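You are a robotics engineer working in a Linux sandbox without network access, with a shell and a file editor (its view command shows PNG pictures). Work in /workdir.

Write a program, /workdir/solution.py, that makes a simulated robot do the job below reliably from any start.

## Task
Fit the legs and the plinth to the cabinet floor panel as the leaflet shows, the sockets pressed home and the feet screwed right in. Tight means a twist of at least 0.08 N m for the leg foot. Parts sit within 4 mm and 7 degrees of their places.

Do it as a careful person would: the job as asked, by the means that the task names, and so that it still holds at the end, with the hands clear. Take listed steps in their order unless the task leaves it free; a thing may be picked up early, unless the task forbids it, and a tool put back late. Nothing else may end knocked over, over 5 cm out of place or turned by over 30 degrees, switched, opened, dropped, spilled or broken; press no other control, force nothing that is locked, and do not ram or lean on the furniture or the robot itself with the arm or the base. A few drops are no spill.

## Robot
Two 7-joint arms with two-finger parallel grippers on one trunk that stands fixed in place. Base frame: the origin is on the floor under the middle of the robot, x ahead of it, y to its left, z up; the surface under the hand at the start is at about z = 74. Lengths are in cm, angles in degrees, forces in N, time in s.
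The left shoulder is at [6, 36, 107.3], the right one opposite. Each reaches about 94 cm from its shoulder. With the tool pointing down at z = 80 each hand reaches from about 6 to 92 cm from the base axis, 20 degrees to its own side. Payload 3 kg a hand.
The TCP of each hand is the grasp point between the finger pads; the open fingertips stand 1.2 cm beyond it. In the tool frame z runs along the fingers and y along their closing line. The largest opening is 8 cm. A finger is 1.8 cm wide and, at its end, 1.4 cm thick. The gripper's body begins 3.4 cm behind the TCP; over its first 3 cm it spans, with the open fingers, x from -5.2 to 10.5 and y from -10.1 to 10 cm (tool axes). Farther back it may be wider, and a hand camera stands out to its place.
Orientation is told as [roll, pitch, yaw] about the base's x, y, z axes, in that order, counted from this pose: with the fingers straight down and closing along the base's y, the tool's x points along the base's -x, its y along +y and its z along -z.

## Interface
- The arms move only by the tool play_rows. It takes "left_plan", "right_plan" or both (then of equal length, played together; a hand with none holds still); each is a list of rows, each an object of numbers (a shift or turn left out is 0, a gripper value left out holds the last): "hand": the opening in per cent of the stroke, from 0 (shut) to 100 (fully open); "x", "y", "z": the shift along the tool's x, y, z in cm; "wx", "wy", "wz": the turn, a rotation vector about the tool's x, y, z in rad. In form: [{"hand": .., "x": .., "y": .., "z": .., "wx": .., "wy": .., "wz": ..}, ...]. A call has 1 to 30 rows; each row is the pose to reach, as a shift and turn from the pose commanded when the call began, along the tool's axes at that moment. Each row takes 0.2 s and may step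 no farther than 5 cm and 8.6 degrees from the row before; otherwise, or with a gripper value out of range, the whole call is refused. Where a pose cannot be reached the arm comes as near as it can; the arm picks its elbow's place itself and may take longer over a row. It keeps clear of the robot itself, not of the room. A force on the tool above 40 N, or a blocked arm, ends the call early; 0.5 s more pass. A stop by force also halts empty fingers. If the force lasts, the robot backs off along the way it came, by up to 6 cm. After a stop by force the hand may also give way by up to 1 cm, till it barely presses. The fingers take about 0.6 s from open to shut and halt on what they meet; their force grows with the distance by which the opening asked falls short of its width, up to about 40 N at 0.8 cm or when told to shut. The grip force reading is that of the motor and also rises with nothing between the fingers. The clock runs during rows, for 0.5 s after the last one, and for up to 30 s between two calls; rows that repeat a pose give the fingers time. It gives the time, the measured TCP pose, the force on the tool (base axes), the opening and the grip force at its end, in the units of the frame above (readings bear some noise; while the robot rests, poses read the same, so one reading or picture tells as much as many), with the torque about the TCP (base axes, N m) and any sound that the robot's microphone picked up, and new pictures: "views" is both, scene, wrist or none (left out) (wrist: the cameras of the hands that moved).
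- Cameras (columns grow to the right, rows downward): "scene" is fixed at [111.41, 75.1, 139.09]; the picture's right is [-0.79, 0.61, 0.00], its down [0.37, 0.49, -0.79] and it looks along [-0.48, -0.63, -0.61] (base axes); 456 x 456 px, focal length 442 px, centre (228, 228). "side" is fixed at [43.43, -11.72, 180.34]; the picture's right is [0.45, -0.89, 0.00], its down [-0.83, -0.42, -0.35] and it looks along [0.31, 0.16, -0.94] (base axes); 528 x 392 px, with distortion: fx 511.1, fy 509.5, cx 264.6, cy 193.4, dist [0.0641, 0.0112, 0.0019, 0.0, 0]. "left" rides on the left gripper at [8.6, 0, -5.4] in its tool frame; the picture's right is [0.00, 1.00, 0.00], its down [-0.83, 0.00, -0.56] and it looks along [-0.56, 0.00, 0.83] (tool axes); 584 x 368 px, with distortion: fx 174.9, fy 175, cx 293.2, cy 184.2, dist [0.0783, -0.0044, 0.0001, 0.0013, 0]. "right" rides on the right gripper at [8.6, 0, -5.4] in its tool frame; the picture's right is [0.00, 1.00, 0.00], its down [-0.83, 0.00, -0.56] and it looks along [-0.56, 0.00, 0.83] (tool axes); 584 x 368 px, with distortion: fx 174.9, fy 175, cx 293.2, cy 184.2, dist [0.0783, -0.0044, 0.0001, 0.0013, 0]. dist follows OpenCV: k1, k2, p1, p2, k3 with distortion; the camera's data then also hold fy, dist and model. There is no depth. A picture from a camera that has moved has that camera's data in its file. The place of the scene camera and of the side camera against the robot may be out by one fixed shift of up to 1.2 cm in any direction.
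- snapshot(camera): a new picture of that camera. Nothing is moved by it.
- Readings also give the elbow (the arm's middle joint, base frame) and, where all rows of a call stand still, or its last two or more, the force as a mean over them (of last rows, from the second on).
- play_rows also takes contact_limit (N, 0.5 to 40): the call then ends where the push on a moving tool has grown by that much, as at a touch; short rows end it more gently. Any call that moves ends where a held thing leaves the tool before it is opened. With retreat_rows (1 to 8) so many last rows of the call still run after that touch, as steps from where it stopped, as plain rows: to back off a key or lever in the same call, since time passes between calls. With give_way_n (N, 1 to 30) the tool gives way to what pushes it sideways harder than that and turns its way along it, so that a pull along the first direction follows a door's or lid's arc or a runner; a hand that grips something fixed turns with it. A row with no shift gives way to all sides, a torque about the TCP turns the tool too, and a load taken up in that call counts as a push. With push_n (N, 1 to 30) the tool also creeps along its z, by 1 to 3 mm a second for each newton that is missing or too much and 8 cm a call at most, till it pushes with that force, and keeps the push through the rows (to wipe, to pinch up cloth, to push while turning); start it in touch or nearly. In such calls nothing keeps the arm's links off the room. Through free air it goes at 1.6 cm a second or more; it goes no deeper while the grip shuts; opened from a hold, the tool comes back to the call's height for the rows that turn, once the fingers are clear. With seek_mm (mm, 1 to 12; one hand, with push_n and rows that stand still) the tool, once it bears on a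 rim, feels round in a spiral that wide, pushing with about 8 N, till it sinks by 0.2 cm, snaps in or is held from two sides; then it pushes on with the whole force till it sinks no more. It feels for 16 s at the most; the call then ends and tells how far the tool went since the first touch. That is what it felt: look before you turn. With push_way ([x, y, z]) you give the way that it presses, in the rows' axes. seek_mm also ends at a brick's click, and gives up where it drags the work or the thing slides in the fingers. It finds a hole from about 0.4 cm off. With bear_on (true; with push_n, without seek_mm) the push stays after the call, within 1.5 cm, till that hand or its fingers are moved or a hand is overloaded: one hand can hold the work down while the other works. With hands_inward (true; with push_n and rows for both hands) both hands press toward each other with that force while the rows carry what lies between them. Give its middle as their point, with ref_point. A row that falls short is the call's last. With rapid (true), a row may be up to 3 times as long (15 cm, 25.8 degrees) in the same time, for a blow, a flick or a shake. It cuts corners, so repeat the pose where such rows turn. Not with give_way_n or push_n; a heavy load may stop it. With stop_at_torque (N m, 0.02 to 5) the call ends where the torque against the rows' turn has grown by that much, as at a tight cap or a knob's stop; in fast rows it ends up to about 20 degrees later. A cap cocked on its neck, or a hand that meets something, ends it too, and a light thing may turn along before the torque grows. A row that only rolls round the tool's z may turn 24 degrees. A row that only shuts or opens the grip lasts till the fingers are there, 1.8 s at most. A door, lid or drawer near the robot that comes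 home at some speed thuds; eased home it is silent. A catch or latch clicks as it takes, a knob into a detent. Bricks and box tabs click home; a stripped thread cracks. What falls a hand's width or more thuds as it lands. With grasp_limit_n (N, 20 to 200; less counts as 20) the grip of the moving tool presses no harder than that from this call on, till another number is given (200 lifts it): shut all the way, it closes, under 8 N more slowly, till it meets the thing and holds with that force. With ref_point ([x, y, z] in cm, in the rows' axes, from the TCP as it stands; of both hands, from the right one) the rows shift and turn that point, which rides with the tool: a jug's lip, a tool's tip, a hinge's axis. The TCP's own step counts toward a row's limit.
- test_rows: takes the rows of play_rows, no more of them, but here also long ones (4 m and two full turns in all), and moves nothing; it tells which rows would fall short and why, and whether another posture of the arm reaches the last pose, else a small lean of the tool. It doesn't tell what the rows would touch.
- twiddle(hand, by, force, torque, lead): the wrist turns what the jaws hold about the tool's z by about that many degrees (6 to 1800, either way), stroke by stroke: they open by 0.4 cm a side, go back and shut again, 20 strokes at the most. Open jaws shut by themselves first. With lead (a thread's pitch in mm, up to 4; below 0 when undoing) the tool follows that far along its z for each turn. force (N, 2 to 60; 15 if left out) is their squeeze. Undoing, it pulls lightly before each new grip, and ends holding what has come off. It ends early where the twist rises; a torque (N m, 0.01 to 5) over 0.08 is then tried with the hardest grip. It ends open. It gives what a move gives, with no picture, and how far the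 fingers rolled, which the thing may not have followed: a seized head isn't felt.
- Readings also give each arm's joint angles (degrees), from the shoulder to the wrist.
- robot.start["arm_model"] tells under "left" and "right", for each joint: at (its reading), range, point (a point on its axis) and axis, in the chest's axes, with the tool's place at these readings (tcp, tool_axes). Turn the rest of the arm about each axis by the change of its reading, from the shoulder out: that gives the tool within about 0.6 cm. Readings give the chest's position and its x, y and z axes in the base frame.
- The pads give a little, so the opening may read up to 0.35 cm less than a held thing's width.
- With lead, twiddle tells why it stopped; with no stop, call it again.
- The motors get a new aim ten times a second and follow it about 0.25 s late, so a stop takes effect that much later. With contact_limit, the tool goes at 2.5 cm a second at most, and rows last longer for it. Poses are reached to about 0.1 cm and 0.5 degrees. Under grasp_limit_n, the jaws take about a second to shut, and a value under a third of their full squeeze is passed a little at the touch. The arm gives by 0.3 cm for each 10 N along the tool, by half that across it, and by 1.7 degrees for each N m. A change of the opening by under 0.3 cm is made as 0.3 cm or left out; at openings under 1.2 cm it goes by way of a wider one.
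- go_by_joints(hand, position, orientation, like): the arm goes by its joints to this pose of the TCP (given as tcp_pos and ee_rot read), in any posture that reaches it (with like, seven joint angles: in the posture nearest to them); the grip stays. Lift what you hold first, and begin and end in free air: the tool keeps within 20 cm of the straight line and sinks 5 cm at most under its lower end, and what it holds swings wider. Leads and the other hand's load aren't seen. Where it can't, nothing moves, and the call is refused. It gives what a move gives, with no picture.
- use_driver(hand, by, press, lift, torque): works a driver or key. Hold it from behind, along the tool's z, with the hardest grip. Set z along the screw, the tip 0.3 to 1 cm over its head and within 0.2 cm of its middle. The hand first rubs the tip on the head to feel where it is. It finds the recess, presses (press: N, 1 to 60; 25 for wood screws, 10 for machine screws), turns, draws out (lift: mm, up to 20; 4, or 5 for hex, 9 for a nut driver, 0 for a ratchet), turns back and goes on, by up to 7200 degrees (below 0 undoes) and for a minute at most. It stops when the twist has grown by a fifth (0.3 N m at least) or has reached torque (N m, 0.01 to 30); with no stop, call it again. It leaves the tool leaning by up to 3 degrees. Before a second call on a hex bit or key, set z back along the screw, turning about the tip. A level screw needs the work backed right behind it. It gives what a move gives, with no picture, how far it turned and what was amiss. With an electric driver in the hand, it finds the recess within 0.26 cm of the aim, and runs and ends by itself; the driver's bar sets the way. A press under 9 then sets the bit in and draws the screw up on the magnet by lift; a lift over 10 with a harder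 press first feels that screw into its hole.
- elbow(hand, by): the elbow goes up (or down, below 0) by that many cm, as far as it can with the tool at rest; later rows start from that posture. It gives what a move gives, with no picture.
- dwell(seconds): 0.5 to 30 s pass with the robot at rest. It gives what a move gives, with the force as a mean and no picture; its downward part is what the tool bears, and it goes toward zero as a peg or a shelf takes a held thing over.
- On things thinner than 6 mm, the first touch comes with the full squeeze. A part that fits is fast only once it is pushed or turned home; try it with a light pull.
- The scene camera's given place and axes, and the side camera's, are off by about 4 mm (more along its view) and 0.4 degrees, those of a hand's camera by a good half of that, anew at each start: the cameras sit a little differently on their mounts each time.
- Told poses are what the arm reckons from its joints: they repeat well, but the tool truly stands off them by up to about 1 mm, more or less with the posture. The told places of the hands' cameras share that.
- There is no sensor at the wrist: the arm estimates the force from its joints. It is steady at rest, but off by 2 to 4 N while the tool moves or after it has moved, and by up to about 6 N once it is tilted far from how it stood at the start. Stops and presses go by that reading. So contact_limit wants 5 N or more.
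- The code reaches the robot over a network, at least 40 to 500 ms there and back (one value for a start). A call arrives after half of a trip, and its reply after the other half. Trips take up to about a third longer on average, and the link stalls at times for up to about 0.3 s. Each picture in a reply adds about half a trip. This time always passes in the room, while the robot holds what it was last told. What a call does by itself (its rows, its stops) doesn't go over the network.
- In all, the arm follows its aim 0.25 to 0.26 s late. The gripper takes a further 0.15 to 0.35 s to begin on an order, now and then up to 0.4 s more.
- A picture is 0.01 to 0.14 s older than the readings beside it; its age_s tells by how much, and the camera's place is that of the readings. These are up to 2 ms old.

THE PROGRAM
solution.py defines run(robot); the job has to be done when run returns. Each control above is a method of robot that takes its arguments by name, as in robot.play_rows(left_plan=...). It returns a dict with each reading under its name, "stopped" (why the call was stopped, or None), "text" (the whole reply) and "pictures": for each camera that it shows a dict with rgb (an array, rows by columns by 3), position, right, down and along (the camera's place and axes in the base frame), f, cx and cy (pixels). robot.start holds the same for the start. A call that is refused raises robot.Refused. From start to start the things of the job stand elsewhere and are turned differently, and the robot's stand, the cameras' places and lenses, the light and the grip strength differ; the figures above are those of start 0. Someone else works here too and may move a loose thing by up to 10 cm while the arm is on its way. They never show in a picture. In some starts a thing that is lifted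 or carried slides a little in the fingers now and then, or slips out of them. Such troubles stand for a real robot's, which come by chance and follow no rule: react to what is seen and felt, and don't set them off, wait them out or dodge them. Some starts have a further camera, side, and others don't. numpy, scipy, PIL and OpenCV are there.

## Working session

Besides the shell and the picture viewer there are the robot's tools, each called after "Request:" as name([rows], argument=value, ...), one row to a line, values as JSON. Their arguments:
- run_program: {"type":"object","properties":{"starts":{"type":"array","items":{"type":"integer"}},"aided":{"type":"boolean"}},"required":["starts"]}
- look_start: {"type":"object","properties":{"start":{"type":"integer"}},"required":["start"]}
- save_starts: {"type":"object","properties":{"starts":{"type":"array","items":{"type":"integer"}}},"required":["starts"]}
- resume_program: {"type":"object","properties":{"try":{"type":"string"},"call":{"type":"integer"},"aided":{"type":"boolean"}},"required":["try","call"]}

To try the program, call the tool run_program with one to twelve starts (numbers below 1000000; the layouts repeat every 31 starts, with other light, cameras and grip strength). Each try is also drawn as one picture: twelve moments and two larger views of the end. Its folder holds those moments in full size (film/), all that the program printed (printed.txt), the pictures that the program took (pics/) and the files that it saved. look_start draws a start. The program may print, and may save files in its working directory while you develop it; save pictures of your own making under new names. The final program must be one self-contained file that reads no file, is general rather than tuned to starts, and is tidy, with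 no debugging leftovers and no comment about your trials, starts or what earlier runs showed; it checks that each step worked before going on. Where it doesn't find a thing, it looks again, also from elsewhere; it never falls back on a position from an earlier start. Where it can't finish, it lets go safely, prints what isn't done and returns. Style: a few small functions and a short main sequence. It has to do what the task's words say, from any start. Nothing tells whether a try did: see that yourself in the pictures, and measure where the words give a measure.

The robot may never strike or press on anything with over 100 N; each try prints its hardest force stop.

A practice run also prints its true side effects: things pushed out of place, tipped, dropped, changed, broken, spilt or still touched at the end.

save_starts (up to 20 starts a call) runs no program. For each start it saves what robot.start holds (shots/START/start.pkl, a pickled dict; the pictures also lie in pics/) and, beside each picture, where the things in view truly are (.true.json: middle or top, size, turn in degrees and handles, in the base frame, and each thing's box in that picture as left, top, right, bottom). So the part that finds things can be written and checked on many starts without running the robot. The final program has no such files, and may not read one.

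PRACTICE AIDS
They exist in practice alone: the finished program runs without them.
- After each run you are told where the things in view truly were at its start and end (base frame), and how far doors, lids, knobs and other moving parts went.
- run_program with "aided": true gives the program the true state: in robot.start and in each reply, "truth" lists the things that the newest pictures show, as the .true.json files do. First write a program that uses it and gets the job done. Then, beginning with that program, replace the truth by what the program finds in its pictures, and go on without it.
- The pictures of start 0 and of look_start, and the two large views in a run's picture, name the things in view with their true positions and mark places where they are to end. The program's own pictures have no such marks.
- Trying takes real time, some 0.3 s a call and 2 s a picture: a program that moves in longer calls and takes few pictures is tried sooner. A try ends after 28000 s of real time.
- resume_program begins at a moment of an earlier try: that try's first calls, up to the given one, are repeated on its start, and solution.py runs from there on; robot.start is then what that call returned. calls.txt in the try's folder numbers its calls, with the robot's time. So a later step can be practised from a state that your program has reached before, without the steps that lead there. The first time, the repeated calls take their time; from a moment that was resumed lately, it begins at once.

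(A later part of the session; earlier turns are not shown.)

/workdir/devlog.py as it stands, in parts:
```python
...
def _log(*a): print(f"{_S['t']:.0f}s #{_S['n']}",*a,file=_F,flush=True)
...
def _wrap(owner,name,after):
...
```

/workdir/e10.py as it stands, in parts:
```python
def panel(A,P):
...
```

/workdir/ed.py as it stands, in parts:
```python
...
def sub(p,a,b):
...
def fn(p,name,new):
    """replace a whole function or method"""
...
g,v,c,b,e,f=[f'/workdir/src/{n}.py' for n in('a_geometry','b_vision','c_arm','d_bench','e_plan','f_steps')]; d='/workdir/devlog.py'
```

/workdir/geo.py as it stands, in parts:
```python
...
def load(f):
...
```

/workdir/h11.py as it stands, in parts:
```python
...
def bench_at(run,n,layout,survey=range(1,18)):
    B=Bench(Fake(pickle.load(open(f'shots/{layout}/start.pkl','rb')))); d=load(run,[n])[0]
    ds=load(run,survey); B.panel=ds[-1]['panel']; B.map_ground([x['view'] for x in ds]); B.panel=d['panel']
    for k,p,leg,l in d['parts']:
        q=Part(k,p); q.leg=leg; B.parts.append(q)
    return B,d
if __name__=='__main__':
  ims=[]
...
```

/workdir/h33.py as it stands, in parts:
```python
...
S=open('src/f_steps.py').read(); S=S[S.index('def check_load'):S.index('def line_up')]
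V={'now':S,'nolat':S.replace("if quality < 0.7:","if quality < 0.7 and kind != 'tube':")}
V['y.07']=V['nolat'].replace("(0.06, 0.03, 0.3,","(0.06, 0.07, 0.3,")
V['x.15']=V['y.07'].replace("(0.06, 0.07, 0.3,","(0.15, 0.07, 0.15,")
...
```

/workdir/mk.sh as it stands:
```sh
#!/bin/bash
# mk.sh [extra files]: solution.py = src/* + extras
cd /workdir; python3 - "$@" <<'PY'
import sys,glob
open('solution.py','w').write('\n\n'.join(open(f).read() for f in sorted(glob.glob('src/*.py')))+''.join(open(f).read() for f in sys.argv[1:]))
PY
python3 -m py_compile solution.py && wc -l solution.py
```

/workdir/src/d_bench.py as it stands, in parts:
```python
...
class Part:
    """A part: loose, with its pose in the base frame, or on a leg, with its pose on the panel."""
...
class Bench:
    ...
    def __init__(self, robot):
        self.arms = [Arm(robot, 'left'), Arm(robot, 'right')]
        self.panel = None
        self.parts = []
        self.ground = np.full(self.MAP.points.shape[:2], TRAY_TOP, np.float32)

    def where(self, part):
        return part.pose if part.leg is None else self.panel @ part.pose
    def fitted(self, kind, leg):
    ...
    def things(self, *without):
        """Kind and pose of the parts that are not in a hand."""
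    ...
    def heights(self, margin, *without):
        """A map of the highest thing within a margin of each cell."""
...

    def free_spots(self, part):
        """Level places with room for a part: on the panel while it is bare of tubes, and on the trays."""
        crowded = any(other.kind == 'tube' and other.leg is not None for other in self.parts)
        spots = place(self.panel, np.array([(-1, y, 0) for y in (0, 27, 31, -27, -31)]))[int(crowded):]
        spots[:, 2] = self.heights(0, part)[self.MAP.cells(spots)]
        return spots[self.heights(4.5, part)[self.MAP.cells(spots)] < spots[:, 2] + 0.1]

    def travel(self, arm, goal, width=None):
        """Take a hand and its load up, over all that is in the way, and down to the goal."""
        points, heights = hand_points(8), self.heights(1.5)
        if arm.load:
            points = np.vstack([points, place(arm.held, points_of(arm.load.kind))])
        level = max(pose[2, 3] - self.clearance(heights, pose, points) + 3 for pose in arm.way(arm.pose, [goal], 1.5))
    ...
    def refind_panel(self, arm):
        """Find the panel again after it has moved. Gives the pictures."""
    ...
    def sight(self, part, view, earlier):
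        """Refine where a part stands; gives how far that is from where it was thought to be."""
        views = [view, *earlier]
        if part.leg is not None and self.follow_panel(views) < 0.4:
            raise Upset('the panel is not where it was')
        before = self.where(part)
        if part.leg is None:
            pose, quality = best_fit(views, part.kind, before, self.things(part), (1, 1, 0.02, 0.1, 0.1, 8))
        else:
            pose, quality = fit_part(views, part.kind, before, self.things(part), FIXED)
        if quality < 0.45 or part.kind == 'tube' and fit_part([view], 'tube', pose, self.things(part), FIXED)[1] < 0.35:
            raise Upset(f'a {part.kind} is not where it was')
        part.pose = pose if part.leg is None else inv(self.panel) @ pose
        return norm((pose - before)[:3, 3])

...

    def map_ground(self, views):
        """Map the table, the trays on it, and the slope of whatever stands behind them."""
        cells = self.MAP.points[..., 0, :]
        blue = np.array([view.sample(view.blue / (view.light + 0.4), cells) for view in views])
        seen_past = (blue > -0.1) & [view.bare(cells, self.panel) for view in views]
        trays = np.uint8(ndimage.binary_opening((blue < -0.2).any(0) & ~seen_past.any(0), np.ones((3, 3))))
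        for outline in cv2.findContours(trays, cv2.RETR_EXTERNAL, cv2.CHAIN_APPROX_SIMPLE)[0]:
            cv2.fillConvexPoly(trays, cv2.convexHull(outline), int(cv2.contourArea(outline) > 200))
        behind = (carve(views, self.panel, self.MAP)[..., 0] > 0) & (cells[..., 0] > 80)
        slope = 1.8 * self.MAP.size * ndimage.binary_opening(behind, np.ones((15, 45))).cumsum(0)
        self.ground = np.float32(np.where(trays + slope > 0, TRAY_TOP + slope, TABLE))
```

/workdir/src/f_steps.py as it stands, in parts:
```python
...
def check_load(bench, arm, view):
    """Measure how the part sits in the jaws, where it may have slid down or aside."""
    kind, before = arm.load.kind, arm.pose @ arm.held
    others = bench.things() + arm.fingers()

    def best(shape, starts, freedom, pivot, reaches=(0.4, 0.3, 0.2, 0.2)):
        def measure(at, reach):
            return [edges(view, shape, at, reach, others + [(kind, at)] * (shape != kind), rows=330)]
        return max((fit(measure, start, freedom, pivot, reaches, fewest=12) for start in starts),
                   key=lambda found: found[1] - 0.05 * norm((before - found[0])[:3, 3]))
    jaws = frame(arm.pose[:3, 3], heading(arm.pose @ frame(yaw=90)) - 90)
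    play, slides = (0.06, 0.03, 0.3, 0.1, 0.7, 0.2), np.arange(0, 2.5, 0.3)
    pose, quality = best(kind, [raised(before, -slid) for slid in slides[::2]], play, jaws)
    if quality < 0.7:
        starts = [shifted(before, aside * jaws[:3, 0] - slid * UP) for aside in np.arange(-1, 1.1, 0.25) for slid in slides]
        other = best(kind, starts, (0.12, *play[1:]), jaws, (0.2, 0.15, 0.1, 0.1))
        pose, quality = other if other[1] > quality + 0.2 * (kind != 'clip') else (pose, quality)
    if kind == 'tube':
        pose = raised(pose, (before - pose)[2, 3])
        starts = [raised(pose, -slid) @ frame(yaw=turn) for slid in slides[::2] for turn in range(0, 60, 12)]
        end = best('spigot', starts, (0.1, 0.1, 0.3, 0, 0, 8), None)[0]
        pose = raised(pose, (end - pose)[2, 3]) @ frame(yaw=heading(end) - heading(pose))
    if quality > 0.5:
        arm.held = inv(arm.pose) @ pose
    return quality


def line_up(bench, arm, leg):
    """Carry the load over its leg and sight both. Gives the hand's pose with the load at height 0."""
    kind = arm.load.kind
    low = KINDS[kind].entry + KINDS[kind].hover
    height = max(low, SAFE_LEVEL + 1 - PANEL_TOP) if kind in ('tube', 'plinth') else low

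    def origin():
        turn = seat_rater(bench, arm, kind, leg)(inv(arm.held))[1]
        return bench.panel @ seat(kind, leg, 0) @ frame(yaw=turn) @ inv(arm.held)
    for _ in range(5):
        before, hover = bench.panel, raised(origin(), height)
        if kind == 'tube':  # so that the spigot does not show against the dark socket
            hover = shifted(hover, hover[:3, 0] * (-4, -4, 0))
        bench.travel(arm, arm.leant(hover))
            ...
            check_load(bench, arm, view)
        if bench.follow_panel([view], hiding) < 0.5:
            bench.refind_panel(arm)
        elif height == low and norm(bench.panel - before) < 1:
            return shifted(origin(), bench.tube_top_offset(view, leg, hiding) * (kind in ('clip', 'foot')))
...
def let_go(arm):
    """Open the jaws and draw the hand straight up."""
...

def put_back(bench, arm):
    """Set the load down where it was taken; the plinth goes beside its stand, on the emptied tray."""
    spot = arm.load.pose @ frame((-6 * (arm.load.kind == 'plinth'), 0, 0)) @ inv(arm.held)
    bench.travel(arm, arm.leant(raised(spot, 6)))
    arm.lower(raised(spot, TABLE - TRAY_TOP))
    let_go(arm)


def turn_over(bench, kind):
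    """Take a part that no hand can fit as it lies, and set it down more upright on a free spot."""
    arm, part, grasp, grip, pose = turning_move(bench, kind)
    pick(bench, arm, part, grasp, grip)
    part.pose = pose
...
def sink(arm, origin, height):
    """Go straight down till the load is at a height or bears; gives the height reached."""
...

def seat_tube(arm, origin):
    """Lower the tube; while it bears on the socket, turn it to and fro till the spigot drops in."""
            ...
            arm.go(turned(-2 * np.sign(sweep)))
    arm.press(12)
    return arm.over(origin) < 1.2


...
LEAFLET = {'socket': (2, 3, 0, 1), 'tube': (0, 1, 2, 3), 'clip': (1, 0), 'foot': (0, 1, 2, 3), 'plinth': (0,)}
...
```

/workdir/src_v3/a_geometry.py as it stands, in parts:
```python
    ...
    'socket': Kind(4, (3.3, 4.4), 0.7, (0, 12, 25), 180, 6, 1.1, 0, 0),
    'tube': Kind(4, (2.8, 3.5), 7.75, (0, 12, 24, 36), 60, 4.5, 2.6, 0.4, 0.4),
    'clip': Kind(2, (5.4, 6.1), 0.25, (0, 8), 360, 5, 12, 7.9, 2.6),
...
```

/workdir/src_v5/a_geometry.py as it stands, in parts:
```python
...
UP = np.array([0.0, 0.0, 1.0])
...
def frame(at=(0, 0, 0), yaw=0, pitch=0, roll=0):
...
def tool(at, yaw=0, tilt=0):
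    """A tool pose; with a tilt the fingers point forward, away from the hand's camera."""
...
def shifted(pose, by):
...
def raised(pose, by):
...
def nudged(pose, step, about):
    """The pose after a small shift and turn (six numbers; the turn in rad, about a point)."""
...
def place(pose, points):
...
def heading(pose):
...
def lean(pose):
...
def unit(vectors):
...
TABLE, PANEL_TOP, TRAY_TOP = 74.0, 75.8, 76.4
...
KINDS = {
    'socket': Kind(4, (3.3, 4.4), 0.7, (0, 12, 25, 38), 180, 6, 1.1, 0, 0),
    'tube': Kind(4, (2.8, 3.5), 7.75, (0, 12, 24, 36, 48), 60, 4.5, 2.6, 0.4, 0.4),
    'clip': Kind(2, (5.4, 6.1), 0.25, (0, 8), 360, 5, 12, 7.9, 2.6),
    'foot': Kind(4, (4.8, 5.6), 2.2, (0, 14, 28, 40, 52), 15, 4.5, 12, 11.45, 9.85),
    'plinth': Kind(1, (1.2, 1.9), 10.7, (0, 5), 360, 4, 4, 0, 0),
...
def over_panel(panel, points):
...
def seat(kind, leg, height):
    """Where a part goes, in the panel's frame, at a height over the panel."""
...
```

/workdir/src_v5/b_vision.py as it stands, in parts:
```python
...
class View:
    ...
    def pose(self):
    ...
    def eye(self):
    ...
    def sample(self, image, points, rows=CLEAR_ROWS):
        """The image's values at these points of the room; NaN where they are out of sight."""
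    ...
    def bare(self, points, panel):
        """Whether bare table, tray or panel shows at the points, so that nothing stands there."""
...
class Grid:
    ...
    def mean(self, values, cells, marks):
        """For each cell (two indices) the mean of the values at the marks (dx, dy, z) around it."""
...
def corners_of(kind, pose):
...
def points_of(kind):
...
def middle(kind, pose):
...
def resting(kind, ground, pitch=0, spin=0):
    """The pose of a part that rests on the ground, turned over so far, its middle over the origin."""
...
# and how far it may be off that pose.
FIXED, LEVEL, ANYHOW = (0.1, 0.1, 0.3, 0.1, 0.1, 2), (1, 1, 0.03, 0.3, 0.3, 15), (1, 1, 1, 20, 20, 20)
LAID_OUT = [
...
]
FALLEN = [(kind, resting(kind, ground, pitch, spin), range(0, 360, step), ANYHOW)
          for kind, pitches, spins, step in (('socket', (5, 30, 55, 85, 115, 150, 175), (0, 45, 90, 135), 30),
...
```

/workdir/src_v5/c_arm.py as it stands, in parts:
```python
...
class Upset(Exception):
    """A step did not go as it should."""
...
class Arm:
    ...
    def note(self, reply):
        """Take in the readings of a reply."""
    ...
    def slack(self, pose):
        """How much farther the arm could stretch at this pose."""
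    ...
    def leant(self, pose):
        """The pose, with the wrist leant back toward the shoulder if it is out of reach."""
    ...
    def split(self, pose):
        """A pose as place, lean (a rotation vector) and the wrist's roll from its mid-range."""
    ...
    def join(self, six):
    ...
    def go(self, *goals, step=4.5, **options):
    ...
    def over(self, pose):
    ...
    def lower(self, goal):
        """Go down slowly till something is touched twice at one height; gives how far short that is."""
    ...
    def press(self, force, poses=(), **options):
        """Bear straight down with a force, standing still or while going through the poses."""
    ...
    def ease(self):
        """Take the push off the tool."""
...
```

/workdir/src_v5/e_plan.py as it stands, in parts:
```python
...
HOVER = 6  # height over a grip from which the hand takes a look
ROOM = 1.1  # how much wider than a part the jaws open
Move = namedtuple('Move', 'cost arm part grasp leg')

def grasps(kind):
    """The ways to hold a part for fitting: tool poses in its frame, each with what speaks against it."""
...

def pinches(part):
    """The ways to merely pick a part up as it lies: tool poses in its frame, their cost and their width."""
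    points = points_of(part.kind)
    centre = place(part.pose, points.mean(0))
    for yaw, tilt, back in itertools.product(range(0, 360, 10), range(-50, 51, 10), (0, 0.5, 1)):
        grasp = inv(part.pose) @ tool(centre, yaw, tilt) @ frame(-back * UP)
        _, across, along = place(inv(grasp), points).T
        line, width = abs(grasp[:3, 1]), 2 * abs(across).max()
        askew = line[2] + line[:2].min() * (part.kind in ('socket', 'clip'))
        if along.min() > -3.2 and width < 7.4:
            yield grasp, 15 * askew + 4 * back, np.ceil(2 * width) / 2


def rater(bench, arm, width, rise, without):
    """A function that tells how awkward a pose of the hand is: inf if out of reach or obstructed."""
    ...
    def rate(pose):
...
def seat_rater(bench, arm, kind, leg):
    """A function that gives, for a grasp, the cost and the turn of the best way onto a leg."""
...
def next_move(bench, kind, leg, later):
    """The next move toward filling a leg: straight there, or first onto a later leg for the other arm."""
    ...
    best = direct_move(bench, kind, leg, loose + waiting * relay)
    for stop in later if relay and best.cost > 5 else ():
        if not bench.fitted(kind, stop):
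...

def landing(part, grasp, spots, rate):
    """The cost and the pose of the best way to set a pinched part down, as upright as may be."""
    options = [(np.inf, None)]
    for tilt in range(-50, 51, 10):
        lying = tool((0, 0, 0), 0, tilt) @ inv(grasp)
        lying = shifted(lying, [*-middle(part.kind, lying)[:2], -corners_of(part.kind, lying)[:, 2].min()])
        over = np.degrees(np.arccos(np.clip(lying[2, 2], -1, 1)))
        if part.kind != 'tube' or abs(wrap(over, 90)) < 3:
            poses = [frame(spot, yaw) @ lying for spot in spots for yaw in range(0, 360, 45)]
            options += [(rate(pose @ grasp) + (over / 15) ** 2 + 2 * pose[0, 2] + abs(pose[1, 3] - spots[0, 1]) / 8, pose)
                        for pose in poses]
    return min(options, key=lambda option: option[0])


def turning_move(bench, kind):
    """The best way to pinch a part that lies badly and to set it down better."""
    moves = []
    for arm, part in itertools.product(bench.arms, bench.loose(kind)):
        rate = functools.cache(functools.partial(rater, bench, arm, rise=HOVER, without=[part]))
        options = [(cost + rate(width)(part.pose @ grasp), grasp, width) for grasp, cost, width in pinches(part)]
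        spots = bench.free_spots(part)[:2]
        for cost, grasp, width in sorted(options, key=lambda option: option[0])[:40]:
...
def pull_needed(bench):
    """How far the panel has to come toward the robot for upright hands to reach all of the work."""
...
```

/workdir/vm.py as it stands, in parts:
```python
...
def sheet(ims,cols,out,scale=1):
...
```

```bash
cd /workdir && python3 - <<'E'
from ed import *
sub(b,"FIXED)[1] < 0.35:","FIXED)[1] < 0.5:")
sub(e,"relay and best.cost > 5 else","relay and best.cost > 2.5 else")
sub(f,"    if quality < 0.7:\n","    if quality < 0.7 and kind != 'tube':\n")
sub(f,"play, slides = (0.06, 0.03, 0.3, 0.1, 0.7, 0.2),","play, slides = (0.06, 0.07 if kind == 'tube' else 0.03, 0.3, 0.1, 0.7, 0.2),")
sub(f,"""        return bench.panel @ seat(kind, leg, 0) @ frame(yaw=turn) @ inv(arm.held)
    for _ in range(5):""","""        return bench.panel @ seat(kind, leg, 0) @ frame(yaw=turn) @ inv(arm.held)
    refound = False
    for _ in range(5):""")
sub(f,"""hiding) < 0.5:
            bench.refind_panel(arm)
""","""hiding) < 0.5 and not refound:
            bench.refind_panel(arm)
            refound = True
""")
fn(f,'seat_tube','''
def twist_in(arm, origin):
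    """Lower the tube; while it bears on the socket, turn it to and fro till the spigot drops in."""
    def turned(angle):
        return nudged(arm.pose, np.radians([0, 0, 0, 0, 0, angle]), (arm.pose @ arm.held)[:3, 3])
    for sweep in (9, -18, 40, -40, -22):
        if sink(arm, origin, 0.2) < 1.4:
            arm.press(12)
            break
        angles = np.linspace(0, sweep, int(abs(sweep) / 1.5) + 1)
        arm.press(6, [turned(angle) for angle in angles], stop_at_torque=0.15)
        if arm.reply['stopped']:
            arm.go(turned(-2 * np.sign(sweep)))
    else:
        arm.press(12)
    return arm.over(origin) < 1.2


def hop_in(arm, origin):
    """Touch down ahead of the hand and behind it, where its camera ranges worst; true where the load sinks."""
    arm.ease()
    start, rim, way = raised(arm.pose, 0.7), arm.over(origin), unit(arm.pose[:3, 0] * (1, 1, 0))
    for step in (0.35, -0.35, 0.7, -0.7, 1.05, -1.05):
        arm.go(raised(arm.pose, 0.7), shifted(start, step * way), step=0.4)
        if sink(arm, origin, 0.2) < rim - 0.15:
            return True
    return False


def seat_tube(arm, origin):
    return twist_in(arm, origin) or hop_in(arm, origin) and twist_in(arm, origin)
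''')
sub(f,"""            arm.press(12)
            break
""","""            break
""")
sub(f,"""    else:
        arm.press(12)
    return arm.over(origin) < 1.2""","""    arm.press(12)
    return arm.over(origin) < 1.2""")
fn(b,'free_spots','''
    def free_spots(self, part):
        """Level places with room for a part, one about the panel and one before each arm."""
        floor, room = self.heights(0, part), 0
        for level in (TABLE, PANEL_TOP, TRAY_TOP)[:2 if part.kind == 'tube' else 3]:  # a tray's holes would tip a tube
            flat = np.pad((abs(floor - level) < 0.1) & (self.table | (level > TABLE)), 1)
            room += ndimage.distance_transform_edt(flat, self.MAP.size)[1:-1, 1:-1].clip(max=12)
        free = room > (7.5 if part.kind == 'tube' else 4.5)
        spots = np.c_[self.MAP.points[free][:, 0, :2], floor[free]]
        aims = [self.panel[:3, 3]] + [arm.shoulder + (58, 0, -30) for arm in self.arms]
        return [spots[(norm(spots - aim, axis=1) - 2 * room[free]).argmin()] for aim in aims if free.any()]
''')
sub(b,"""        self.ground = np.full(self.MAP.points.shape[:2], TRAY_TOP, np.float32)
""","""        self.ground = np.full(self.MAP.points.shape[:2], TRAY_TOP, np.float32)
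        self.table = np.zeros(self.ground.shape, bool)  # where the bare table has been seen
""")
fn(b,'map_ground','''
    def map_ground(self, views):
        """Map the table, the trays on it, and the slope of whatever stands behind them."""
        cells = self.MAP.points[..., 0, :]
        blue, low_blue = np.array([[view.sample(view.blue / (view.light + 0.4), at) for view in views]
                                   for at in (cells, cells + (TABLE - TRAY_TOP) * UP)])
        self.table = (low_blue > 0.13).any(0)
        seen_past = (blue > -0.1) & [view.bare(cells, self.panel) for view in views]
        trays = np.uint8(ndimage.binary_opening((blue < -0.2).any(0) & ~seen_past.any(0), np.ones((3, 3))))
        for outline in cv2.findContours(trays, cv2.RETR_EXTERNAL, cv2.CHAIN_APPROX_SIMPLE)[0]:
            cv2.fillConvexPoly(trays, cv2.convexHull(outline), int(cv2.contourArea(outline) > 200))
        behind = ~self.table & (trays == 0) & ~over_panel(self.panel, cells) & (cells[..., 0] > 85)
        slope = 1.8 * self.MAP.size * ndimage.binary_opening(behind, np.ones((15, 45))).cumsum(0)
        self.ground = np.float32(np.where(trays + slope > 0, TRAY_TOP + slope, TABLE))
''')
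sub(v,"""FALLEN = [(kind, resting(kind, ground, pitch, spin), range(0, 360, step), ANYHOW)""","""FALLEN = [(kind, resting(kind, ground, pitch, spin), range(0, 360, step), ANYHOW if pitch else UPRIGHT)""")
sub(v,"""FIXED, LEVEL, ANYHOW = (0.1, 0.1, 0.3, 0.1, 0.1, 2), (1, 1, 0.03, 0.3, 0.3, 15), (1, 1, 1, 20, 20, 20)""","""FIXED, LEVEL = (0.1, 0.1, 0.3, 0.1, 0.1, 2), (1, 1, 0.03, 0.3, 0.3, 15)
UPRIGHT, ANYHOW = (1, 1, 1, 0.3, 0.3, 20), (1, 1, 1, 20, 20, 20)""")
E
cat > h34.py <<'E'
from h11 import *
ims=[]
for r in sorted(glob.glob('runs/02[789]*')):
    run=r[5:]; lay=int(run.split('start')[1])%31
    B,d=bench_at(run,200 if run=='029_start340' else 45,lay); H=B.heights(0)
    im=np.dstack([np.clip((H-73)*25,0,255)]*3); im[...,2]=B.table*200; im=im.astype('u1')
    for k,col in (('tube',(255,0,0)),('foot',(0,255,0))):
        for s in B.free_spots(Part(k,np.eye(4))): c=B.MAP.cells(s[None]); cv2.circle(im,(int(c[1][0]),int(c[0][0])),6 if k=='tube' else 3,col,-1)
    ims.append(np.ascontiguousarray(im[::-1,::-1]))
sheet(ims,3,'o.png',.9)
E
python3 h34.py
```

```text
(no output)
```

View /workdir/o.png

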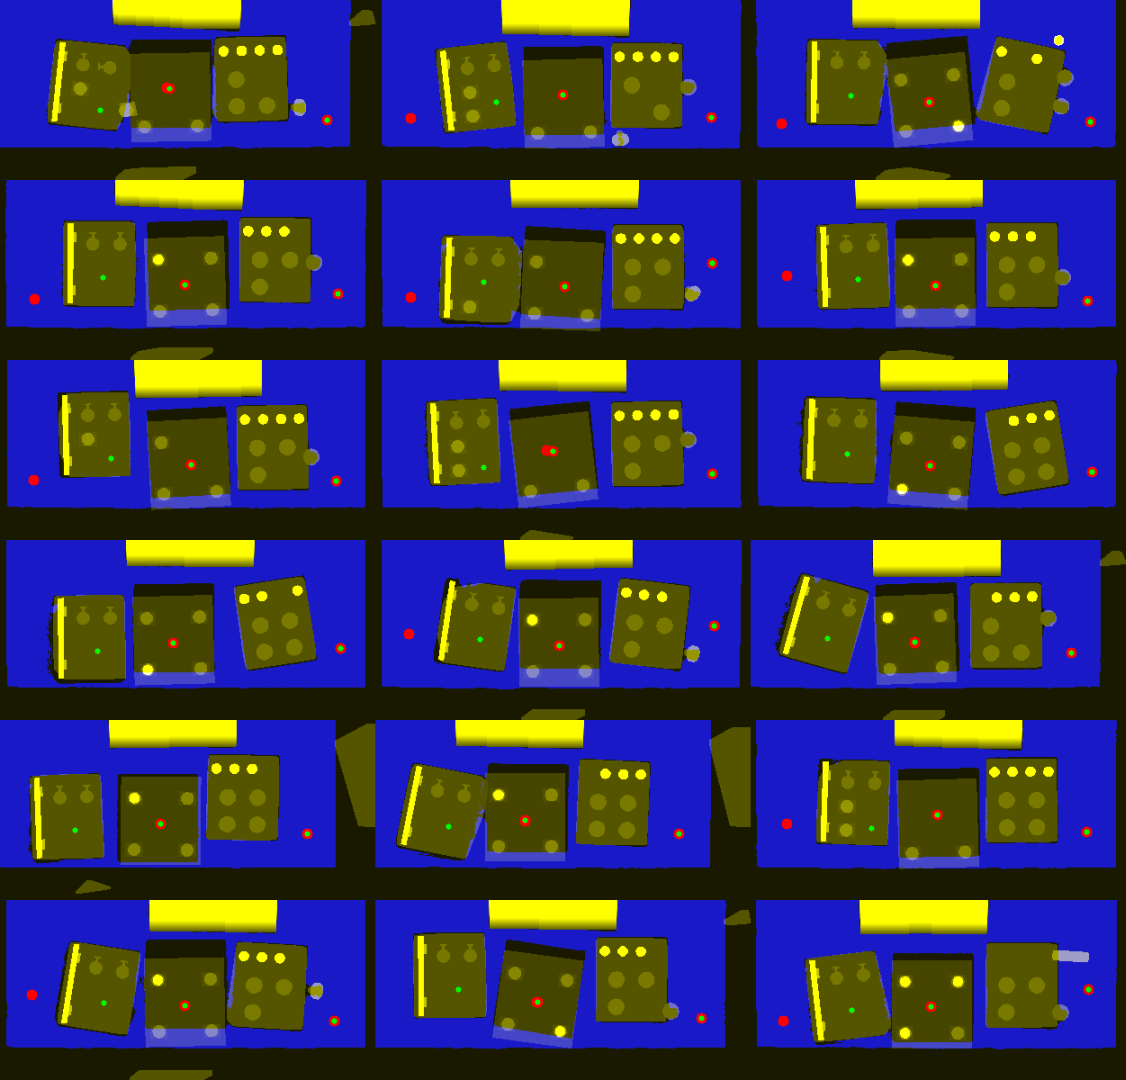

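```bash
cd /workdir && python3 - <<'E'
from ed import *
sub(b,"np.float32(np.where(trays + slope > 0, TRAY_TOP + slope, TABLE))","np.float32(np.where(trays, TRAY_TOP, TABLE + slope))")
E
cat > h36.py <<'E'
"""planning rehearsal of all tubes and clips from each run's survey"""
from h11 import *
import multiprocessing as mp
def job(run):
    lay=int(run.split('start')[1])%31
    try: B,d=bench_at(run,18,lay)
    except Exception as e: return run+' '+repr(e)[:50]
    B.panel=shifted(B.panel,(-pull_needed(B),0,0)); out=run
    for kind in ('socket','tube','clip'):
        legs=LEAFLET[kind]; out+=' |'
        for i,leg in enumerate(legs):
            while not B.fitted(kind,leg):
                m=next_move(B,kind,leg,legs[i+1:])
                if m.cost==np.inf: return out+' NONE'
                m.part.leg,m.part.pose=m.leg,seat(kind,m.leg,KINDS[kind].home)
                out+=f' {m.leg}{m.arm.name[0]}{lean(m.grasp):.0f}:{m.cost:.1f}' if kind!='socket' else f' {m.cost:.0f}'
    return out
if __name__=='__main__':
    seen={}
    for r in sorted(glob.glob('runs/0[23]*')):
        if glob.glob(r+'/v018_*'): seen[int(r.split('start')[1])%31]=r[5:]
    print(sorted(seen))
    with mp.Pool(2) as p:
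        for r in p.imap(job,seen.values()): print(r,flush=True)
E
time python3 h36.py
```

```text
[0, 1, 2, 3, 4, 5, 6, 7, 8, 9, 10, 11, 12, 13, 14, 15, 16, 17, 18, 19, 20, 21, 22, 23, 24, 25, 26, 27, 28, 29, 30]
024_start10 | 0 0 2 2 | 2r0:2.0 0l0:0.0 1r0:0.1 2r0:0.0 3r0:0.9 | 1l0:0.5 0l8:1.4
027_start322 | 0 0 2 2 | 2r0:2.0 0l0:0.0 1r0:0.1 2r0:0.0 3r12:0.7 | 1l0:0.5 0l0:1.0
024_start13 | 0 0 2 2 | 3r0:2.1 0l0:0.0 1r12:0.8 2r12:0.8 3r12:1.8 | 1l0:0.7 0l8:0.9
021_start14 | 0 0 3 2 | 2r0:2.1 0l0:0.0 1r0:0.7 2r12:0.8 3r12:0.7 | 1l0:0.5 0l8:1.4
024_start16 | 0 0 2 2 | 3r0:2.1 0l0:0.0 1r12:0.8 2r12:0.7 3r12:2.7 | 1l0:0.6 0l0:1.8
021_start17 | 0 0 2 2 | 2r0:2.1 0l0:0.0 1r0:0.6 2r12:0.8 3r12:0.7 | NONE
024_start19 | 0 0 2 2 | 1r0:2.1 0l0:0.0 1r0:0.0 2r0:0.8 3r12:0.7 | 1l0:0.7 0l8:1.0
023_start1025 | 0 0 2 2 | 2r0:2.1 0l0:0.0 1r12:0.8 2r12:0.8 3r12:1.1 | 1l0:0.5 0l8:1.4
024_start3 | 0 0 2 2 | 2r0:2.0 0l0:0.0 1r12:0.7 2r0:0.1 3r12:0.7 | 1l0:0.8 0l8:1.3
023_start1028 | 0 0 2 2 | 3r0:2.1 0l0:0.0 1r12:0.8 2r12:0.8 3r12:1.7 | 1l0:2.0 NONE
023_start1030 | 0 0 2 2 | 1r0:2.1 0l0:0.0 1r0:0.1 2r0:0.0 3r0:0.8 | 1l0:0.5 0l0:1.2
021_start9 | 0 2 2 NONE
023_start1023 | 0 0 2 2 | 2r0:2.0 0l0:0.0 1r12:0.7 2r12:0.7 3r12:1.2 | 1l8:0.9 0l0:2.5
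027_start311 | 0 0 2 1 | 2r12:2.8 0l0:0.0 1r12:0.8 2r12:1.0 3r24:4.0 | 1l0:1.2 0l8:1.2
027_start314 | 0 0 2 2 | 2r0:2.1 0l0:0.0 1r0:0.0 2r0:0.1 3r12:0.9 | 1l8:0.8 0l8:1.9
027_start321 | 0 0 2 2 | 2r0:2.1 0l0:0.0 1r0:0.4 2r12:0.8 3r12:0.7 | 1l8:0.8 0l8:1.9
027_start325 | 0 0 2 2 | 2r0:2.1 0l0:0.0 1r0:0.0 2r0:0.2 3r12:0.9 | 1l8:0.8 0l8:1.7
027_start316 | 0 0 2 2 | 3r0:2.0 0l0:0.0 1r12:0.7 2r12:0.7 3r12:0.7 | 1l8:0.8 0l8:2.0
026_start8 | 0 0 1 2 | 2r0:2.3 0l0:0.0 1r12:0.8 2r12:0.8 3r12:0.7 | 1l0:0.6 0l8:1.4
028_start328 | 0 0 2 2 | 2r0:2.1 0l0:0.0 1r0:0.1 2r0:0.0 3r0:0.8 | 1l8:0.8 0l8:2.1
028_start330 | 0 0 2 2 | 2r0:2.1 0l0:0.0 1r12:0.7 2r0:0.5 3r12:0.7 | 1l8:0.8 0l0:1.7
028_start331 | 0 0 2 2 | 2r0:2.1 0l0:0.0 1r0:0.1 2r0:0.1 3r0:0.0 | 1l0:0.6 0l8:1.1
028_start332 | 0 0 2 2 | 2r0:2.1 0l0:0.0 1r12:0.7 2r0:0.3 3r12:0.7 | 1l0:0.5 0l8:1.4
028_start333 | 0 0 2 1 | 2r0:2.1 0l0:0.0 1r0:0.0 2r0:0.2 3r12:0.7 | 1l8:0.9 0l8:1.6
028_start334 | 0 0 2 2 | 3r0:2.1 0l0:0.0 1r12:0.7 2r12:0.8 3r12:0.9 | 1l0:0.7 0l8:1.2
029_start335 | 0 0 2 2 | 2r12:2.8 0l0:0.0 1r12:1.3 2r24:3.0 3r24:3.1 | 1l0:0.6 0l8:1.0
029_start336 | 0 0 1 2 | 3r0:2.3 0l0:0.0 3r12:2.8 1l0:0.0 2r12:2.3 3r24:2.9 | 1l0:0.7 0l8:0.9
029_start337 | 0 0 2 1 | 2r0:2.1 0l0:0.0 1r0:0.6 2r12:0.8 3r12:0.7 | 1l8:0.8 0l8:1.9
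029_start338 | 0 0 2 2 | 1r0:2.0 0l0:0.0 1r0:0.0 2r0:0.0 3r12:0.8 | 1l8:0.9 0l8:1.6
029_start339 | 0 0 2 2 | 3r0:2.4 0l0:0.0 1r12:0.8 2r12:0.8 3r12:1.8 | 1l0:0.6 0l0:0.8
029_start340 | 0 0 2 2 | 2r0:2.1 0l0:0.0 1r0:0.0 2r0:0.1 3r12:0.7 | 1l0:0.5 0l8:1.6
real	0m52.972s
user	1m38.440s
sys	0m2.229s
```

```bash
cd /workdir && cat > h37.py <<'E'
from h11 import *
ims=[]
for run in ('021_start17','023_start1028','021_start9'):
    lay=int(run.split('start')[1])%31; B,d=bench_at(run,18,lay); print(run,'pull',pull_needed(B),B.panel[:3,3],heading(B.panel)); B.panel=shifted(B.panel,(-pull_needed(B),0,0))
    print([(p.kind,p.pose[:2,3].round(1).tolist(),round(heading(p.pose))) for p in B.parts if p.kind in('clip','socket','plinth')])
    print([(KIND.get(t['name']),t['centre'],t['yaw']) for t in things(pickle.load(open(glob.glob(f'runs/{run}/v010_*')[0],'rb'))['truth']) if KIND.get(t['name']) in ('clip','plinth')])
    H=B.heights(0); im=np.dstack([np.clip((H-73)*25,0,255)]*3); im[...,2]=B.table*200; ims.append(np.ascontiguousarray(im.astype('u1')[::-1,::-1]))
    for p in B.parts:
        if p.kind=='clip':
            arm=B.arms[0]; wo=[p]+[q for q in B.parts if q.kind=='socket']
            for name,gr in (('new',B.ground),('flat',np.minimum(B.ground,TRAY_TOP))):
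                old,B.ground=B.ground,gr; r=rater(B,arm,6.1,HOVER,wo); B.ground=old
                print(name,[round(r(p.pose@g),1) for g,c in grasps('clip')][::2], 'slack',[round(arm.slack(p.pose@g),1) for g,c in grasps('clip')][::2],'roll',[round(arm.split(p.pose@g)[5]) for g,c in grasps('clip')][::2])
sheet(ims,3,'o.png',.9)
E
python3 h37.py | sed 's/np.float64//g'
```

```text
021_start17 pull 3.5 [71.15  8.06 75.8 ] 2.892092788029604
[('socket', [74.0, 30.3], 8), ('socket', [72.8, 39.1], 8), ('socket', [64.8, 38.0], 8), ('socket', [66.1, 29.1], 8), ('plinth', [73.3, 46.7], 98), ('clip', [80.7, 40.3], 6)]
[('clip', [81.8, 40.3, 77.1], -82.0), ('clip', [83.0, 31.4, 77.1], -82.0), ('plinth', [73.5, 46.3, 83.6], 8.0)]
new [inf, inf, (1.4), inf, (0.5), inf] slack [(4.5), (4.2), (4.4), (4.4), (4.2), (4.5)] roll [138, -42, 138, -42, 138, -42]
flat [inf, inf, (1.4), inf, (0.5), inf] slack [(4.5), (4.2), (4.4), (4.4), (4.2), (4.5)] roll [138, -42, 138, -42, 138, -42]
023_start1028 pull 3.25 [72.43 13.93 75.8 ] -1.9923970227626095
[('socket', [70.9, 36.8], -7), ('plinth', [74.3, 53.0], 84), ('clip', [79.9, 44.8], -6), ('socket', [62.9, 37.6], 174), ('socket', [71.9, 45.7], -6), ('socket', [63.9, 46.5], 173)]
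[('clip', [81.0, 44.7, 77.1], -96.0), ('clip', [80.0, 35.7, 77.1], -96.0), ('plinth', [74.5, 52.5, 83.6], -6.0)]
new [inf, inf, (0.3), inf, (0.4), inf] slack [(4.2), (5.4), (4.9), (4.9), (5.4), (4.2)] roll [122, -58, 122, -58, 122, -58]
flat [inf, inf, (0.3), inf, (0.4), inf] slack [(4.2), (5.4), (4.9), (4.9), (5.4), (4.2)] roll [122, -58, 122, -58, 122, -58]
021_start9 pull 6.5 [73.9   7.25 75.8 ] -4.026025859356285
[('socket', [59.9, 29.6], -5), ('socket', [68.6, 37.9], -5), ('socket', [60.6, 38.6], -5), ('clip', [76.6, 37.2], -5), ('plinth', [70.7, 45.3], 85)]
[('clip', [77.3, 37.1, 77.1], -95.0), ('clip', [76.5, 28.1, 77.1], -95.0), ('plinth', [70.5, 44.8, 83.6], -5.0)]
new [inf, inf, (1.3), inf, (0.5), inf] slack [(8.3), (8.9), (8.7), (8.7), (8.9), (8.3)] roll [129, -51, 129, -51, 129, -51]
flat [inf, inf, (1.3), inf, (0.5), inf] slack [(8.3), (8.9), (8.7), (8.7), (8.9), (8.3)] roll [129, -51, 129, -51, 129, -51]
```

View /workdir/o.png

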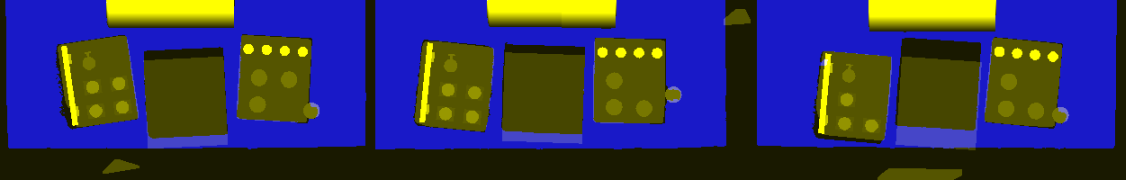

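```bash
cd /workdir && sed -i 's/^    B.panel=shifted(B.panel,(-pull_needed(B),0,0)); out=run/    if B.missing(): B.parts=[]; B.look_closely=lambda at: []; B.search([x["view"] for x in load(run,range(1,18))])\n    B.panel=shifted(B.panel,(-pull_needed(B),0,0)); out=run+f" missing {B.missing()}"/' h36.py && python3 -c "
from h36 import *
for r in ('021_start17','023_start1028','021_start9'): print(job(r))"
```

```text
021_start17 missing 0 | 0 0 2 2 | 2r0:2.1 0l0:0.0 1r0:0.6 2r12:0.8 3r12:0.7 | 1l8:0.8 0l8:2.0
023_start1028 missing 0 | 0 0 2 2 | 3r0:2.1 0l0:0.0 1r12:0.8 2r12:0.8 3r12:1.7 | 1l0:0.6 0l8:1.0
021_start9 missing 0 | 0 0 2 2 | 1r0:2.0 0l0:0.0 1r0:0.0 2r12:0.8 3r12:0.7 | 1l0:0.7 0l8:1.3
```

```bash
cd /workdir && cat > h38.py <<'E'
from h11 import *
for run,n,legs in (('029_start340',200,(3,)),('029_start335',38,(0,1,2,3)),('028_start331',60,None)):
    B,d=bench_at(run,n,int(run.split('start')[1])%31); legs=[l for l in LEAFLET['tube'] if not B.fitted('tube',l)] or [3]
    if B.fitted('tube',legs[0]): B.parts.remove(B.fitted('tube',legs[0]))
    B.parts=[p for p in B.parts if not(p.kind=='tube' and p.leg is None)]; q=Part('tube',np.eye(4)); spots=B.free_spots(q); B.parts.append(q); print(run,legs)
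    for s in spots:
        out=[]
        for yaw in range(0,360,45):
            q.pose=frame(s*(1,1,0),yaw)@resting('tube',s[2],90); m=next_move(B,'tube',legs[0],legs[1:])
            out.append(f'{yaw}:'+('-' if m.cost==np.inf else f'{m.cost:.0f}{m.arm.name[0]}{m.leg}'))
        print(s.round(),*out)
print(resting('tube',74,90)[:3,2])
E
python3 h38.py
```

```text
029_start340 [3]
[66. 10. 76.] 0:- 45:- 90:- 135:- 180:- 225:12l3 270:- 315:-
[61. 59. 74.] 0:- 45:10l3 90:15l3 135:17l3 180:19l3 225:- 270:- 315:-
[ 73. -42.  74.] 0:- 45:- 90:- 135:- 180:- 225:- 270:15r3 315:-
029_start335 [0, 1, 3]
[67. 16. 76.] 0:- 45:16l0 90:- 135:- 180:- 225:12l0 270:- 315:-
[67. 16. 76.] 0:- 45:16l0 90:- 135:- 180:- 225:12l0 270:- 315:-
[ 64. -33.  74.] 0:- 45:- 90:- 135:- 180:19r3 225:- 270:18r3 315:17r3
028_start331 [3]
[67. 10. 76.] 0:- 45:- 90:- 135:- 180:- 225:12l3 270:- 315:-
[67. 10. 76.] 0:- 45:- 90:- 135:- 180:- 225:12l3 270:- 315:-
[ 64. -44.  74.] 0:- 45:- 90:- 135:- 180:17r3 225:- 270:15r3 315:10r3
[1. 0. 0.]
```

```bash
cd /workdir && python3 - <<'E'
from ed import *
fn(e,'pinches','''
def pinches(part):
    """The ways to merely pick a part up as it lies: tool poses in its frame, their cost and their width."""
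    points = points_of(part.kind)
    centre = place(part.pose, TUBE_GRIP if part.kind == 'tube' else points.mean(0))
    for yaw, tilt, back in itertools.product(range(0, 360, 10), range(-50, 51, 10), (0, 0.5, 1)):
        grasp = inv(part.pose) @ tool(centre, yaw, tilt) @ frame(-back * UP)
        _, across, along = place(inv(grasp), points).T
        line, width = abs(grasp[:3, 1]), 2 * abs(across).max()
        askew = line[2] + line[:2].min() * (part.kind in ('socket', 'clip'))
        if along.min() > -3.2 and width < 7.4:
            yield grasp, 15 * askew + 4 * back, np.ceil(2 * width) / 2
''')
fn(e,'landing','''
def landing(part, grasp, spots, rate):
    """The cost and the pose of the best way to set a held part down, as upright as may be.

    A tube is either stood up or laid flat, turned so that it can be stood up the next time.
    """
    tube, options = part.kind == 'tube', [(np.inf, None)]
    upright = np.degrees(np.arctan2(-grasp[2, 0], -grasp[2, 2]))
    for tilt in (upright, upright + 90, upright - 90) if tube else range(-50, 51, 10):
        lying = tool((0, 0, 0), 0, tilt) @ inv(grasp)
        lying = shifted(lying, [*-middle(part.kind, lying)[:2], -corners_of(part.kind, lying)[:, 2].min()])
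        over = np.degrees(np.arccos(np.clip(lying[2, 2], -1, 1)))
        for pose in (frame(spot, yaw) @ lying for spot in spots for yaw in range(0, 360, 30)):
            slanted = tool(place(pose, TUBE_GRIP), heading(pose @ frame(pitch=-90)), -42)
            later = rate(slanted) if tube and over > 45 else 2 * pose[0, 2]
            options.append((rate(pose @ grasp) + (over / 15) ** 2 + later + abs(pose[1, 3] - spots[0][1]) / 8, pose))
    return min(options, key=lambda option: option[0])
''')
sub(e,"spots = bench.free_spots(part)[:2]","spots = bench.free_spots(part)")
sub(e,"Move = namedtuple","TUBE_GRIP = 9.3 * UP  # where a lying tube is taken\nMove = namedtuple")
fn(f,'put_back','''
def put_back(bench, arm):
    """Set the load down where it was taken; a tube goes on a free spot, and the plinth beside its stand."""
    part = arm.load
    if part.kind == 'tube':
        cost, pose = landing(part, inv(arm.held), bench.free_spots(part), rater(bench, arm, arm.width, HOVER, []))
        part.pose = pose if cost < np.inf else part.pose
    spot = part.pose @ frame((-6 * (part.kind == 'plinth'), 0, 0)) @ inv(arm.held)
    bench.travel(arm, arm.leant(raised(spot, 6)))
    arm.lower(raised(spot, TABLE - TRAY_TOP))
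    let_go(arm)
''')
E
cat > h39.py <<'E'
"""rehearsal: lying tubes through to the seat"""
from h11 import *
import multiprocessing as mp
def job(a):
    run,n,seed,count=a
    B,d=bench_at(run,n,int(run.split('start')[1])%31); rng=np.random.default_rng(seed); out=[]
    legs=[l for l in LEAFLET['tube'] if not B.fitted('tube',l)] or [3]
    if B.fitted('tube',legs[0]): B.parts.remove(B.fitted('tube',legs[0]))
    first=[p for p in B.parts if p.kind=='tube' and p.leg is None][0]; B.parts.remove(first)
    B.loose=lambda kind:[q]
    H=B.heights(0); H3=B.heights(5)
    while len(out)<count:
        at=B.panel[:3,3]+(rng.uniform(-12,15),rng.uniform(-55,15),0); c=B.MAP.cells(at[None])
        if H3[c][0]>H[c][0]+.1: continue
        q=Part('tube',frame(at*(1,1,0),rng.uniform(0,360))@resting('tube',H[c][0],90)) if out or seed>1 else first; B.parts.append(q)
        t0=time.time(); r=f'at{q.pose[:3,3].round()} dir{heading(q.pose@frame(pitch=-90)):.0f} '
        for _ in range(4):
            m=next_move(B,'tube',legs[0],legs[1:])
            if m.cost<np.inf: r+=f'| direct {m.cost:.1f} pick {lean(q.pose@m.grasp):.0f} seat {lean(m.grasp):.0f}'; break
            try:
                arm,part,grasp,grip,pose=turning_move(B,'tube'); r+=f'| {arm.name[0]} pick {lean(q.pose@grasp):.0f} land {lean(pose@grasp):.0f} over {np.degrees(np.arccos(pose[2,2])):.0f} y{pose[1,3]:.0f} '; q.pose=pose
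            except Upset: r+='NONE'; break
        out.append(r+f' {time.time()-t0:.0f}s'); B.parts.remove(q)
    return '\n'.join(out)
if __name__=='__main__':
    for g,c in list(grasps('tube'))[::50]: print(round(lean(g)),round(lean(tool((0,0,0),0,np.degrees(np.arctan2(-g[2,0],-g[2,2])))@inv(g))),end='; ')
    with mp.Pool(2) as p:
        for r in p.imap(job,[('029_start340',200,1,8),('029_start335',38,2,8)]): print(r,flush=True)
E
python3 h39.py
```

```text
48 0; 24 0; 0 0; 24 0; 48 0; at[ 84. -31.  78.] dir-94 | r pick 20 land 8 over 90 y13 | l pick 40 land 50 over 4 y10 | direct 0.0 pick 4 seat 0 2s
at[ 70. -38.  76.] dir-89 | direct 15.5 pick 42 seat 48 0s
at[ 57. -33.  79.] dir-11 | direct 10.2 pick 42 seat 48 0s
at[76. 13. 77.] dir-139 NONE 0s
at[ 86. -42.  76.] dir-170 | r pick 0 land 0 over 90 y-37 | direct 15.5 pick 42 seat 48 1s
at[ 71. -36.  76.] dir-129 | r pick 0 land 0 over 90 y-37 | direct 15.5 pick 42 seat 48 1s
at[51.  5. 80.] dir-29 | direct 12.1 pick 42 seat 48 0s
at[ 75. -36.  76.] dir-63 | r pick 10 land 10 over 90 y13 | direct 11.8 pick 42 seat 48 1s
at[ 83. -29.  76.] dir-144 | r pick 0 land 0 over 90 y-29 | direct 12.3 pick 42 seat 48 1s
at[ 72. -14.  79.] dir-27 NONE 1s
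at[ 57. -37.  76.] dir73 | r pick 0 land 0 over 90 y-30 | direct 12.2 pick 42 seat 48 2s
at[73. 28. 77.] dir-139 NONE 1s
at[ 81. -14.  79.] dir-172 | direct 11.1 pick 42 seat 48 0s
at[ 56. -33.  76.] dir14 | r pick 0 land 0 over 90 y-30 | direct 12.2 pick 42 seat 48 2s
at[71. -3. 79.] dir-37 NONE 1s
at[ 56. -32.  76.] dir-60 | direct 17.3 pick 42 seat 48 0s
```

```bash
cd /workdir && python3 - <<'E'
from ed import *
sub(g,"7.75, (0, 12, 24, 36, 48)","7.75, (0, 12, 24, 36)")
E
python3 h39.py; cat > xt.py <<'E'


# ---- dev: trouble with tubes: a wrong aim, a put-back, a drop
_rng=None; _todo=['aim','back','ok','drop']; _line_up=line_up
for _k in ('clip','foot','plinth'): LEAFLET.pop(_k)
def line_up(bench,arm,leg):
    global _rng
    _rng=_rng or np.random.default_rng(int(abs(bench.panel[0,3])*1000))
    what=_todo.pop(0) if _todo and arm.load.kind=='tube' else 'ok'
    if what=='back': _log('drop: forced put-back'); raise Upset('forced')
    if what=='drop':
        kind='tube'; turn=seat_rater(bench,arm,kind,leg)(inv(arm.held))[1]
        goal=arm.leant(raised(bench.panel@seat(kind,leg,0)@frame(yaw=turn)@inv(arm.held),16))
        st={'n':0}
        def play(poses,width=None,**o):
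            rows=arm.rows(poses,0); st['n']+=1
            if st['n']==1:
                k=int(_rng.integers(0,max(len(poses)-1,1))); _log('drop',k,len(poses),poses[k][:3,3])
                for r in rows[arm.name+'_plan'][k:k+4]: r['hand']=(arm.width+1)/.08
            arm.note(arm.robot.play_rows(**rows)); return True
        arm.play=play; bench.travel(arm,goal); del arm.play; arm.grip(0)
    o=_line_up(bench,arm,leg)
    if what=='aim':
        e=_rng.choice([-1,1])*_rng.uniform(.5,.8); _log('drop: aim off by',e); o=shifted(o,e*unit(o[:3,0]*(1,1,0)))
    return o
_wrap(None,'hop_in',lambda r,*a:f'drop {r}')
E
./mk.sh devlog.py xt.py
```

```text
36 0; 12 0; 12 0; 36 0; at[ 84. -31.  78.] dir-94 | r pick 20 land 8 over 90 y13 | l pick 40 land 50 over 4 y10 | direct 0.0 pick 4 seat 0 2s
at[ 70. -38.  76.] dir-89 | r pick 0 land 0 over 90 y-37 | r pick 0 land 0 over 90 y-37 | r pick 0 land 0 over 90 y-37 | r pick 0 land 0 over 90 y-37  3s
at[ 57. -33.  79.] dir-11 | r pick 40 land 50 over 1 y-42 | direct 0.0 pick 1 seat 0 1s
at[76. 13. 77.] dir-139 NONE 0s
at[ 86. -42.  76.] dir-170 | r pick 0 land 0 over 90 y-37 | r pick 0 land 0 over 90 y-37 | r pick 0 land 0 over 90 y-37 | r pick 0 land 0 over 90 y-37  3s
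at[ 71. -36.  76.] dir-129 | r pick 0 land 0 over 90 y-37 | r pick 0 land 0 over 90 y-37 | r pick 0 land 0 over 90 y-37 | r pick 0 land 0 over 90 y-37  3s
at[51.  5. 80.] dir-29 | l pick 40 land 50 over 1 y59 | direct 0.3 pick 1 seat 0 1s
at[ 75. -36.  76.] dir-63 | r pick 10 land 10 over 90 y13 | l pick 40 land 50 over 3 y10 | direct 0.0 pick 3 seat 0 2s
at[ 83. -29.  76.] dir-144 | r pick 0 land 0 over 90 y-29 | r pick 40 land 50 over 4 y17 | direct 0.0 pick 4 seat 0 2s
at[ 72. -14.  79.] dir-27 NONE 1s
at[ 57. -37.  76.] dir73 | r pick 0 land 0 over 90 y-30 | r pick 40 land 50 over 3 y16 | direct 0.6 pick 9 seat 12 2s
at[73. 28. 77.] dir-139 NONE 1s
at[ 81. -14.  79.] dir-172 | l pick 40 land 50 over 2 y16 | direct 0.2 pick 2 seat 0 2s
at[ 56. -33.  76.] dir14 | r pick 0 land 0 over 90 y-30 | r pick 40 land 50 over 4 y16 | direct 0.5 pick 8 seat 12 2s
at[71. -3. 79.] dir-37 NONE 1s
at[ 56. -32.  76.] dir-60 | r pick 0 land 0 over 90 y-30 | r pick 40 land 50 over 0 y16 | direct 0.0 pick 0 seat 0 2s
1590 solution.py
```

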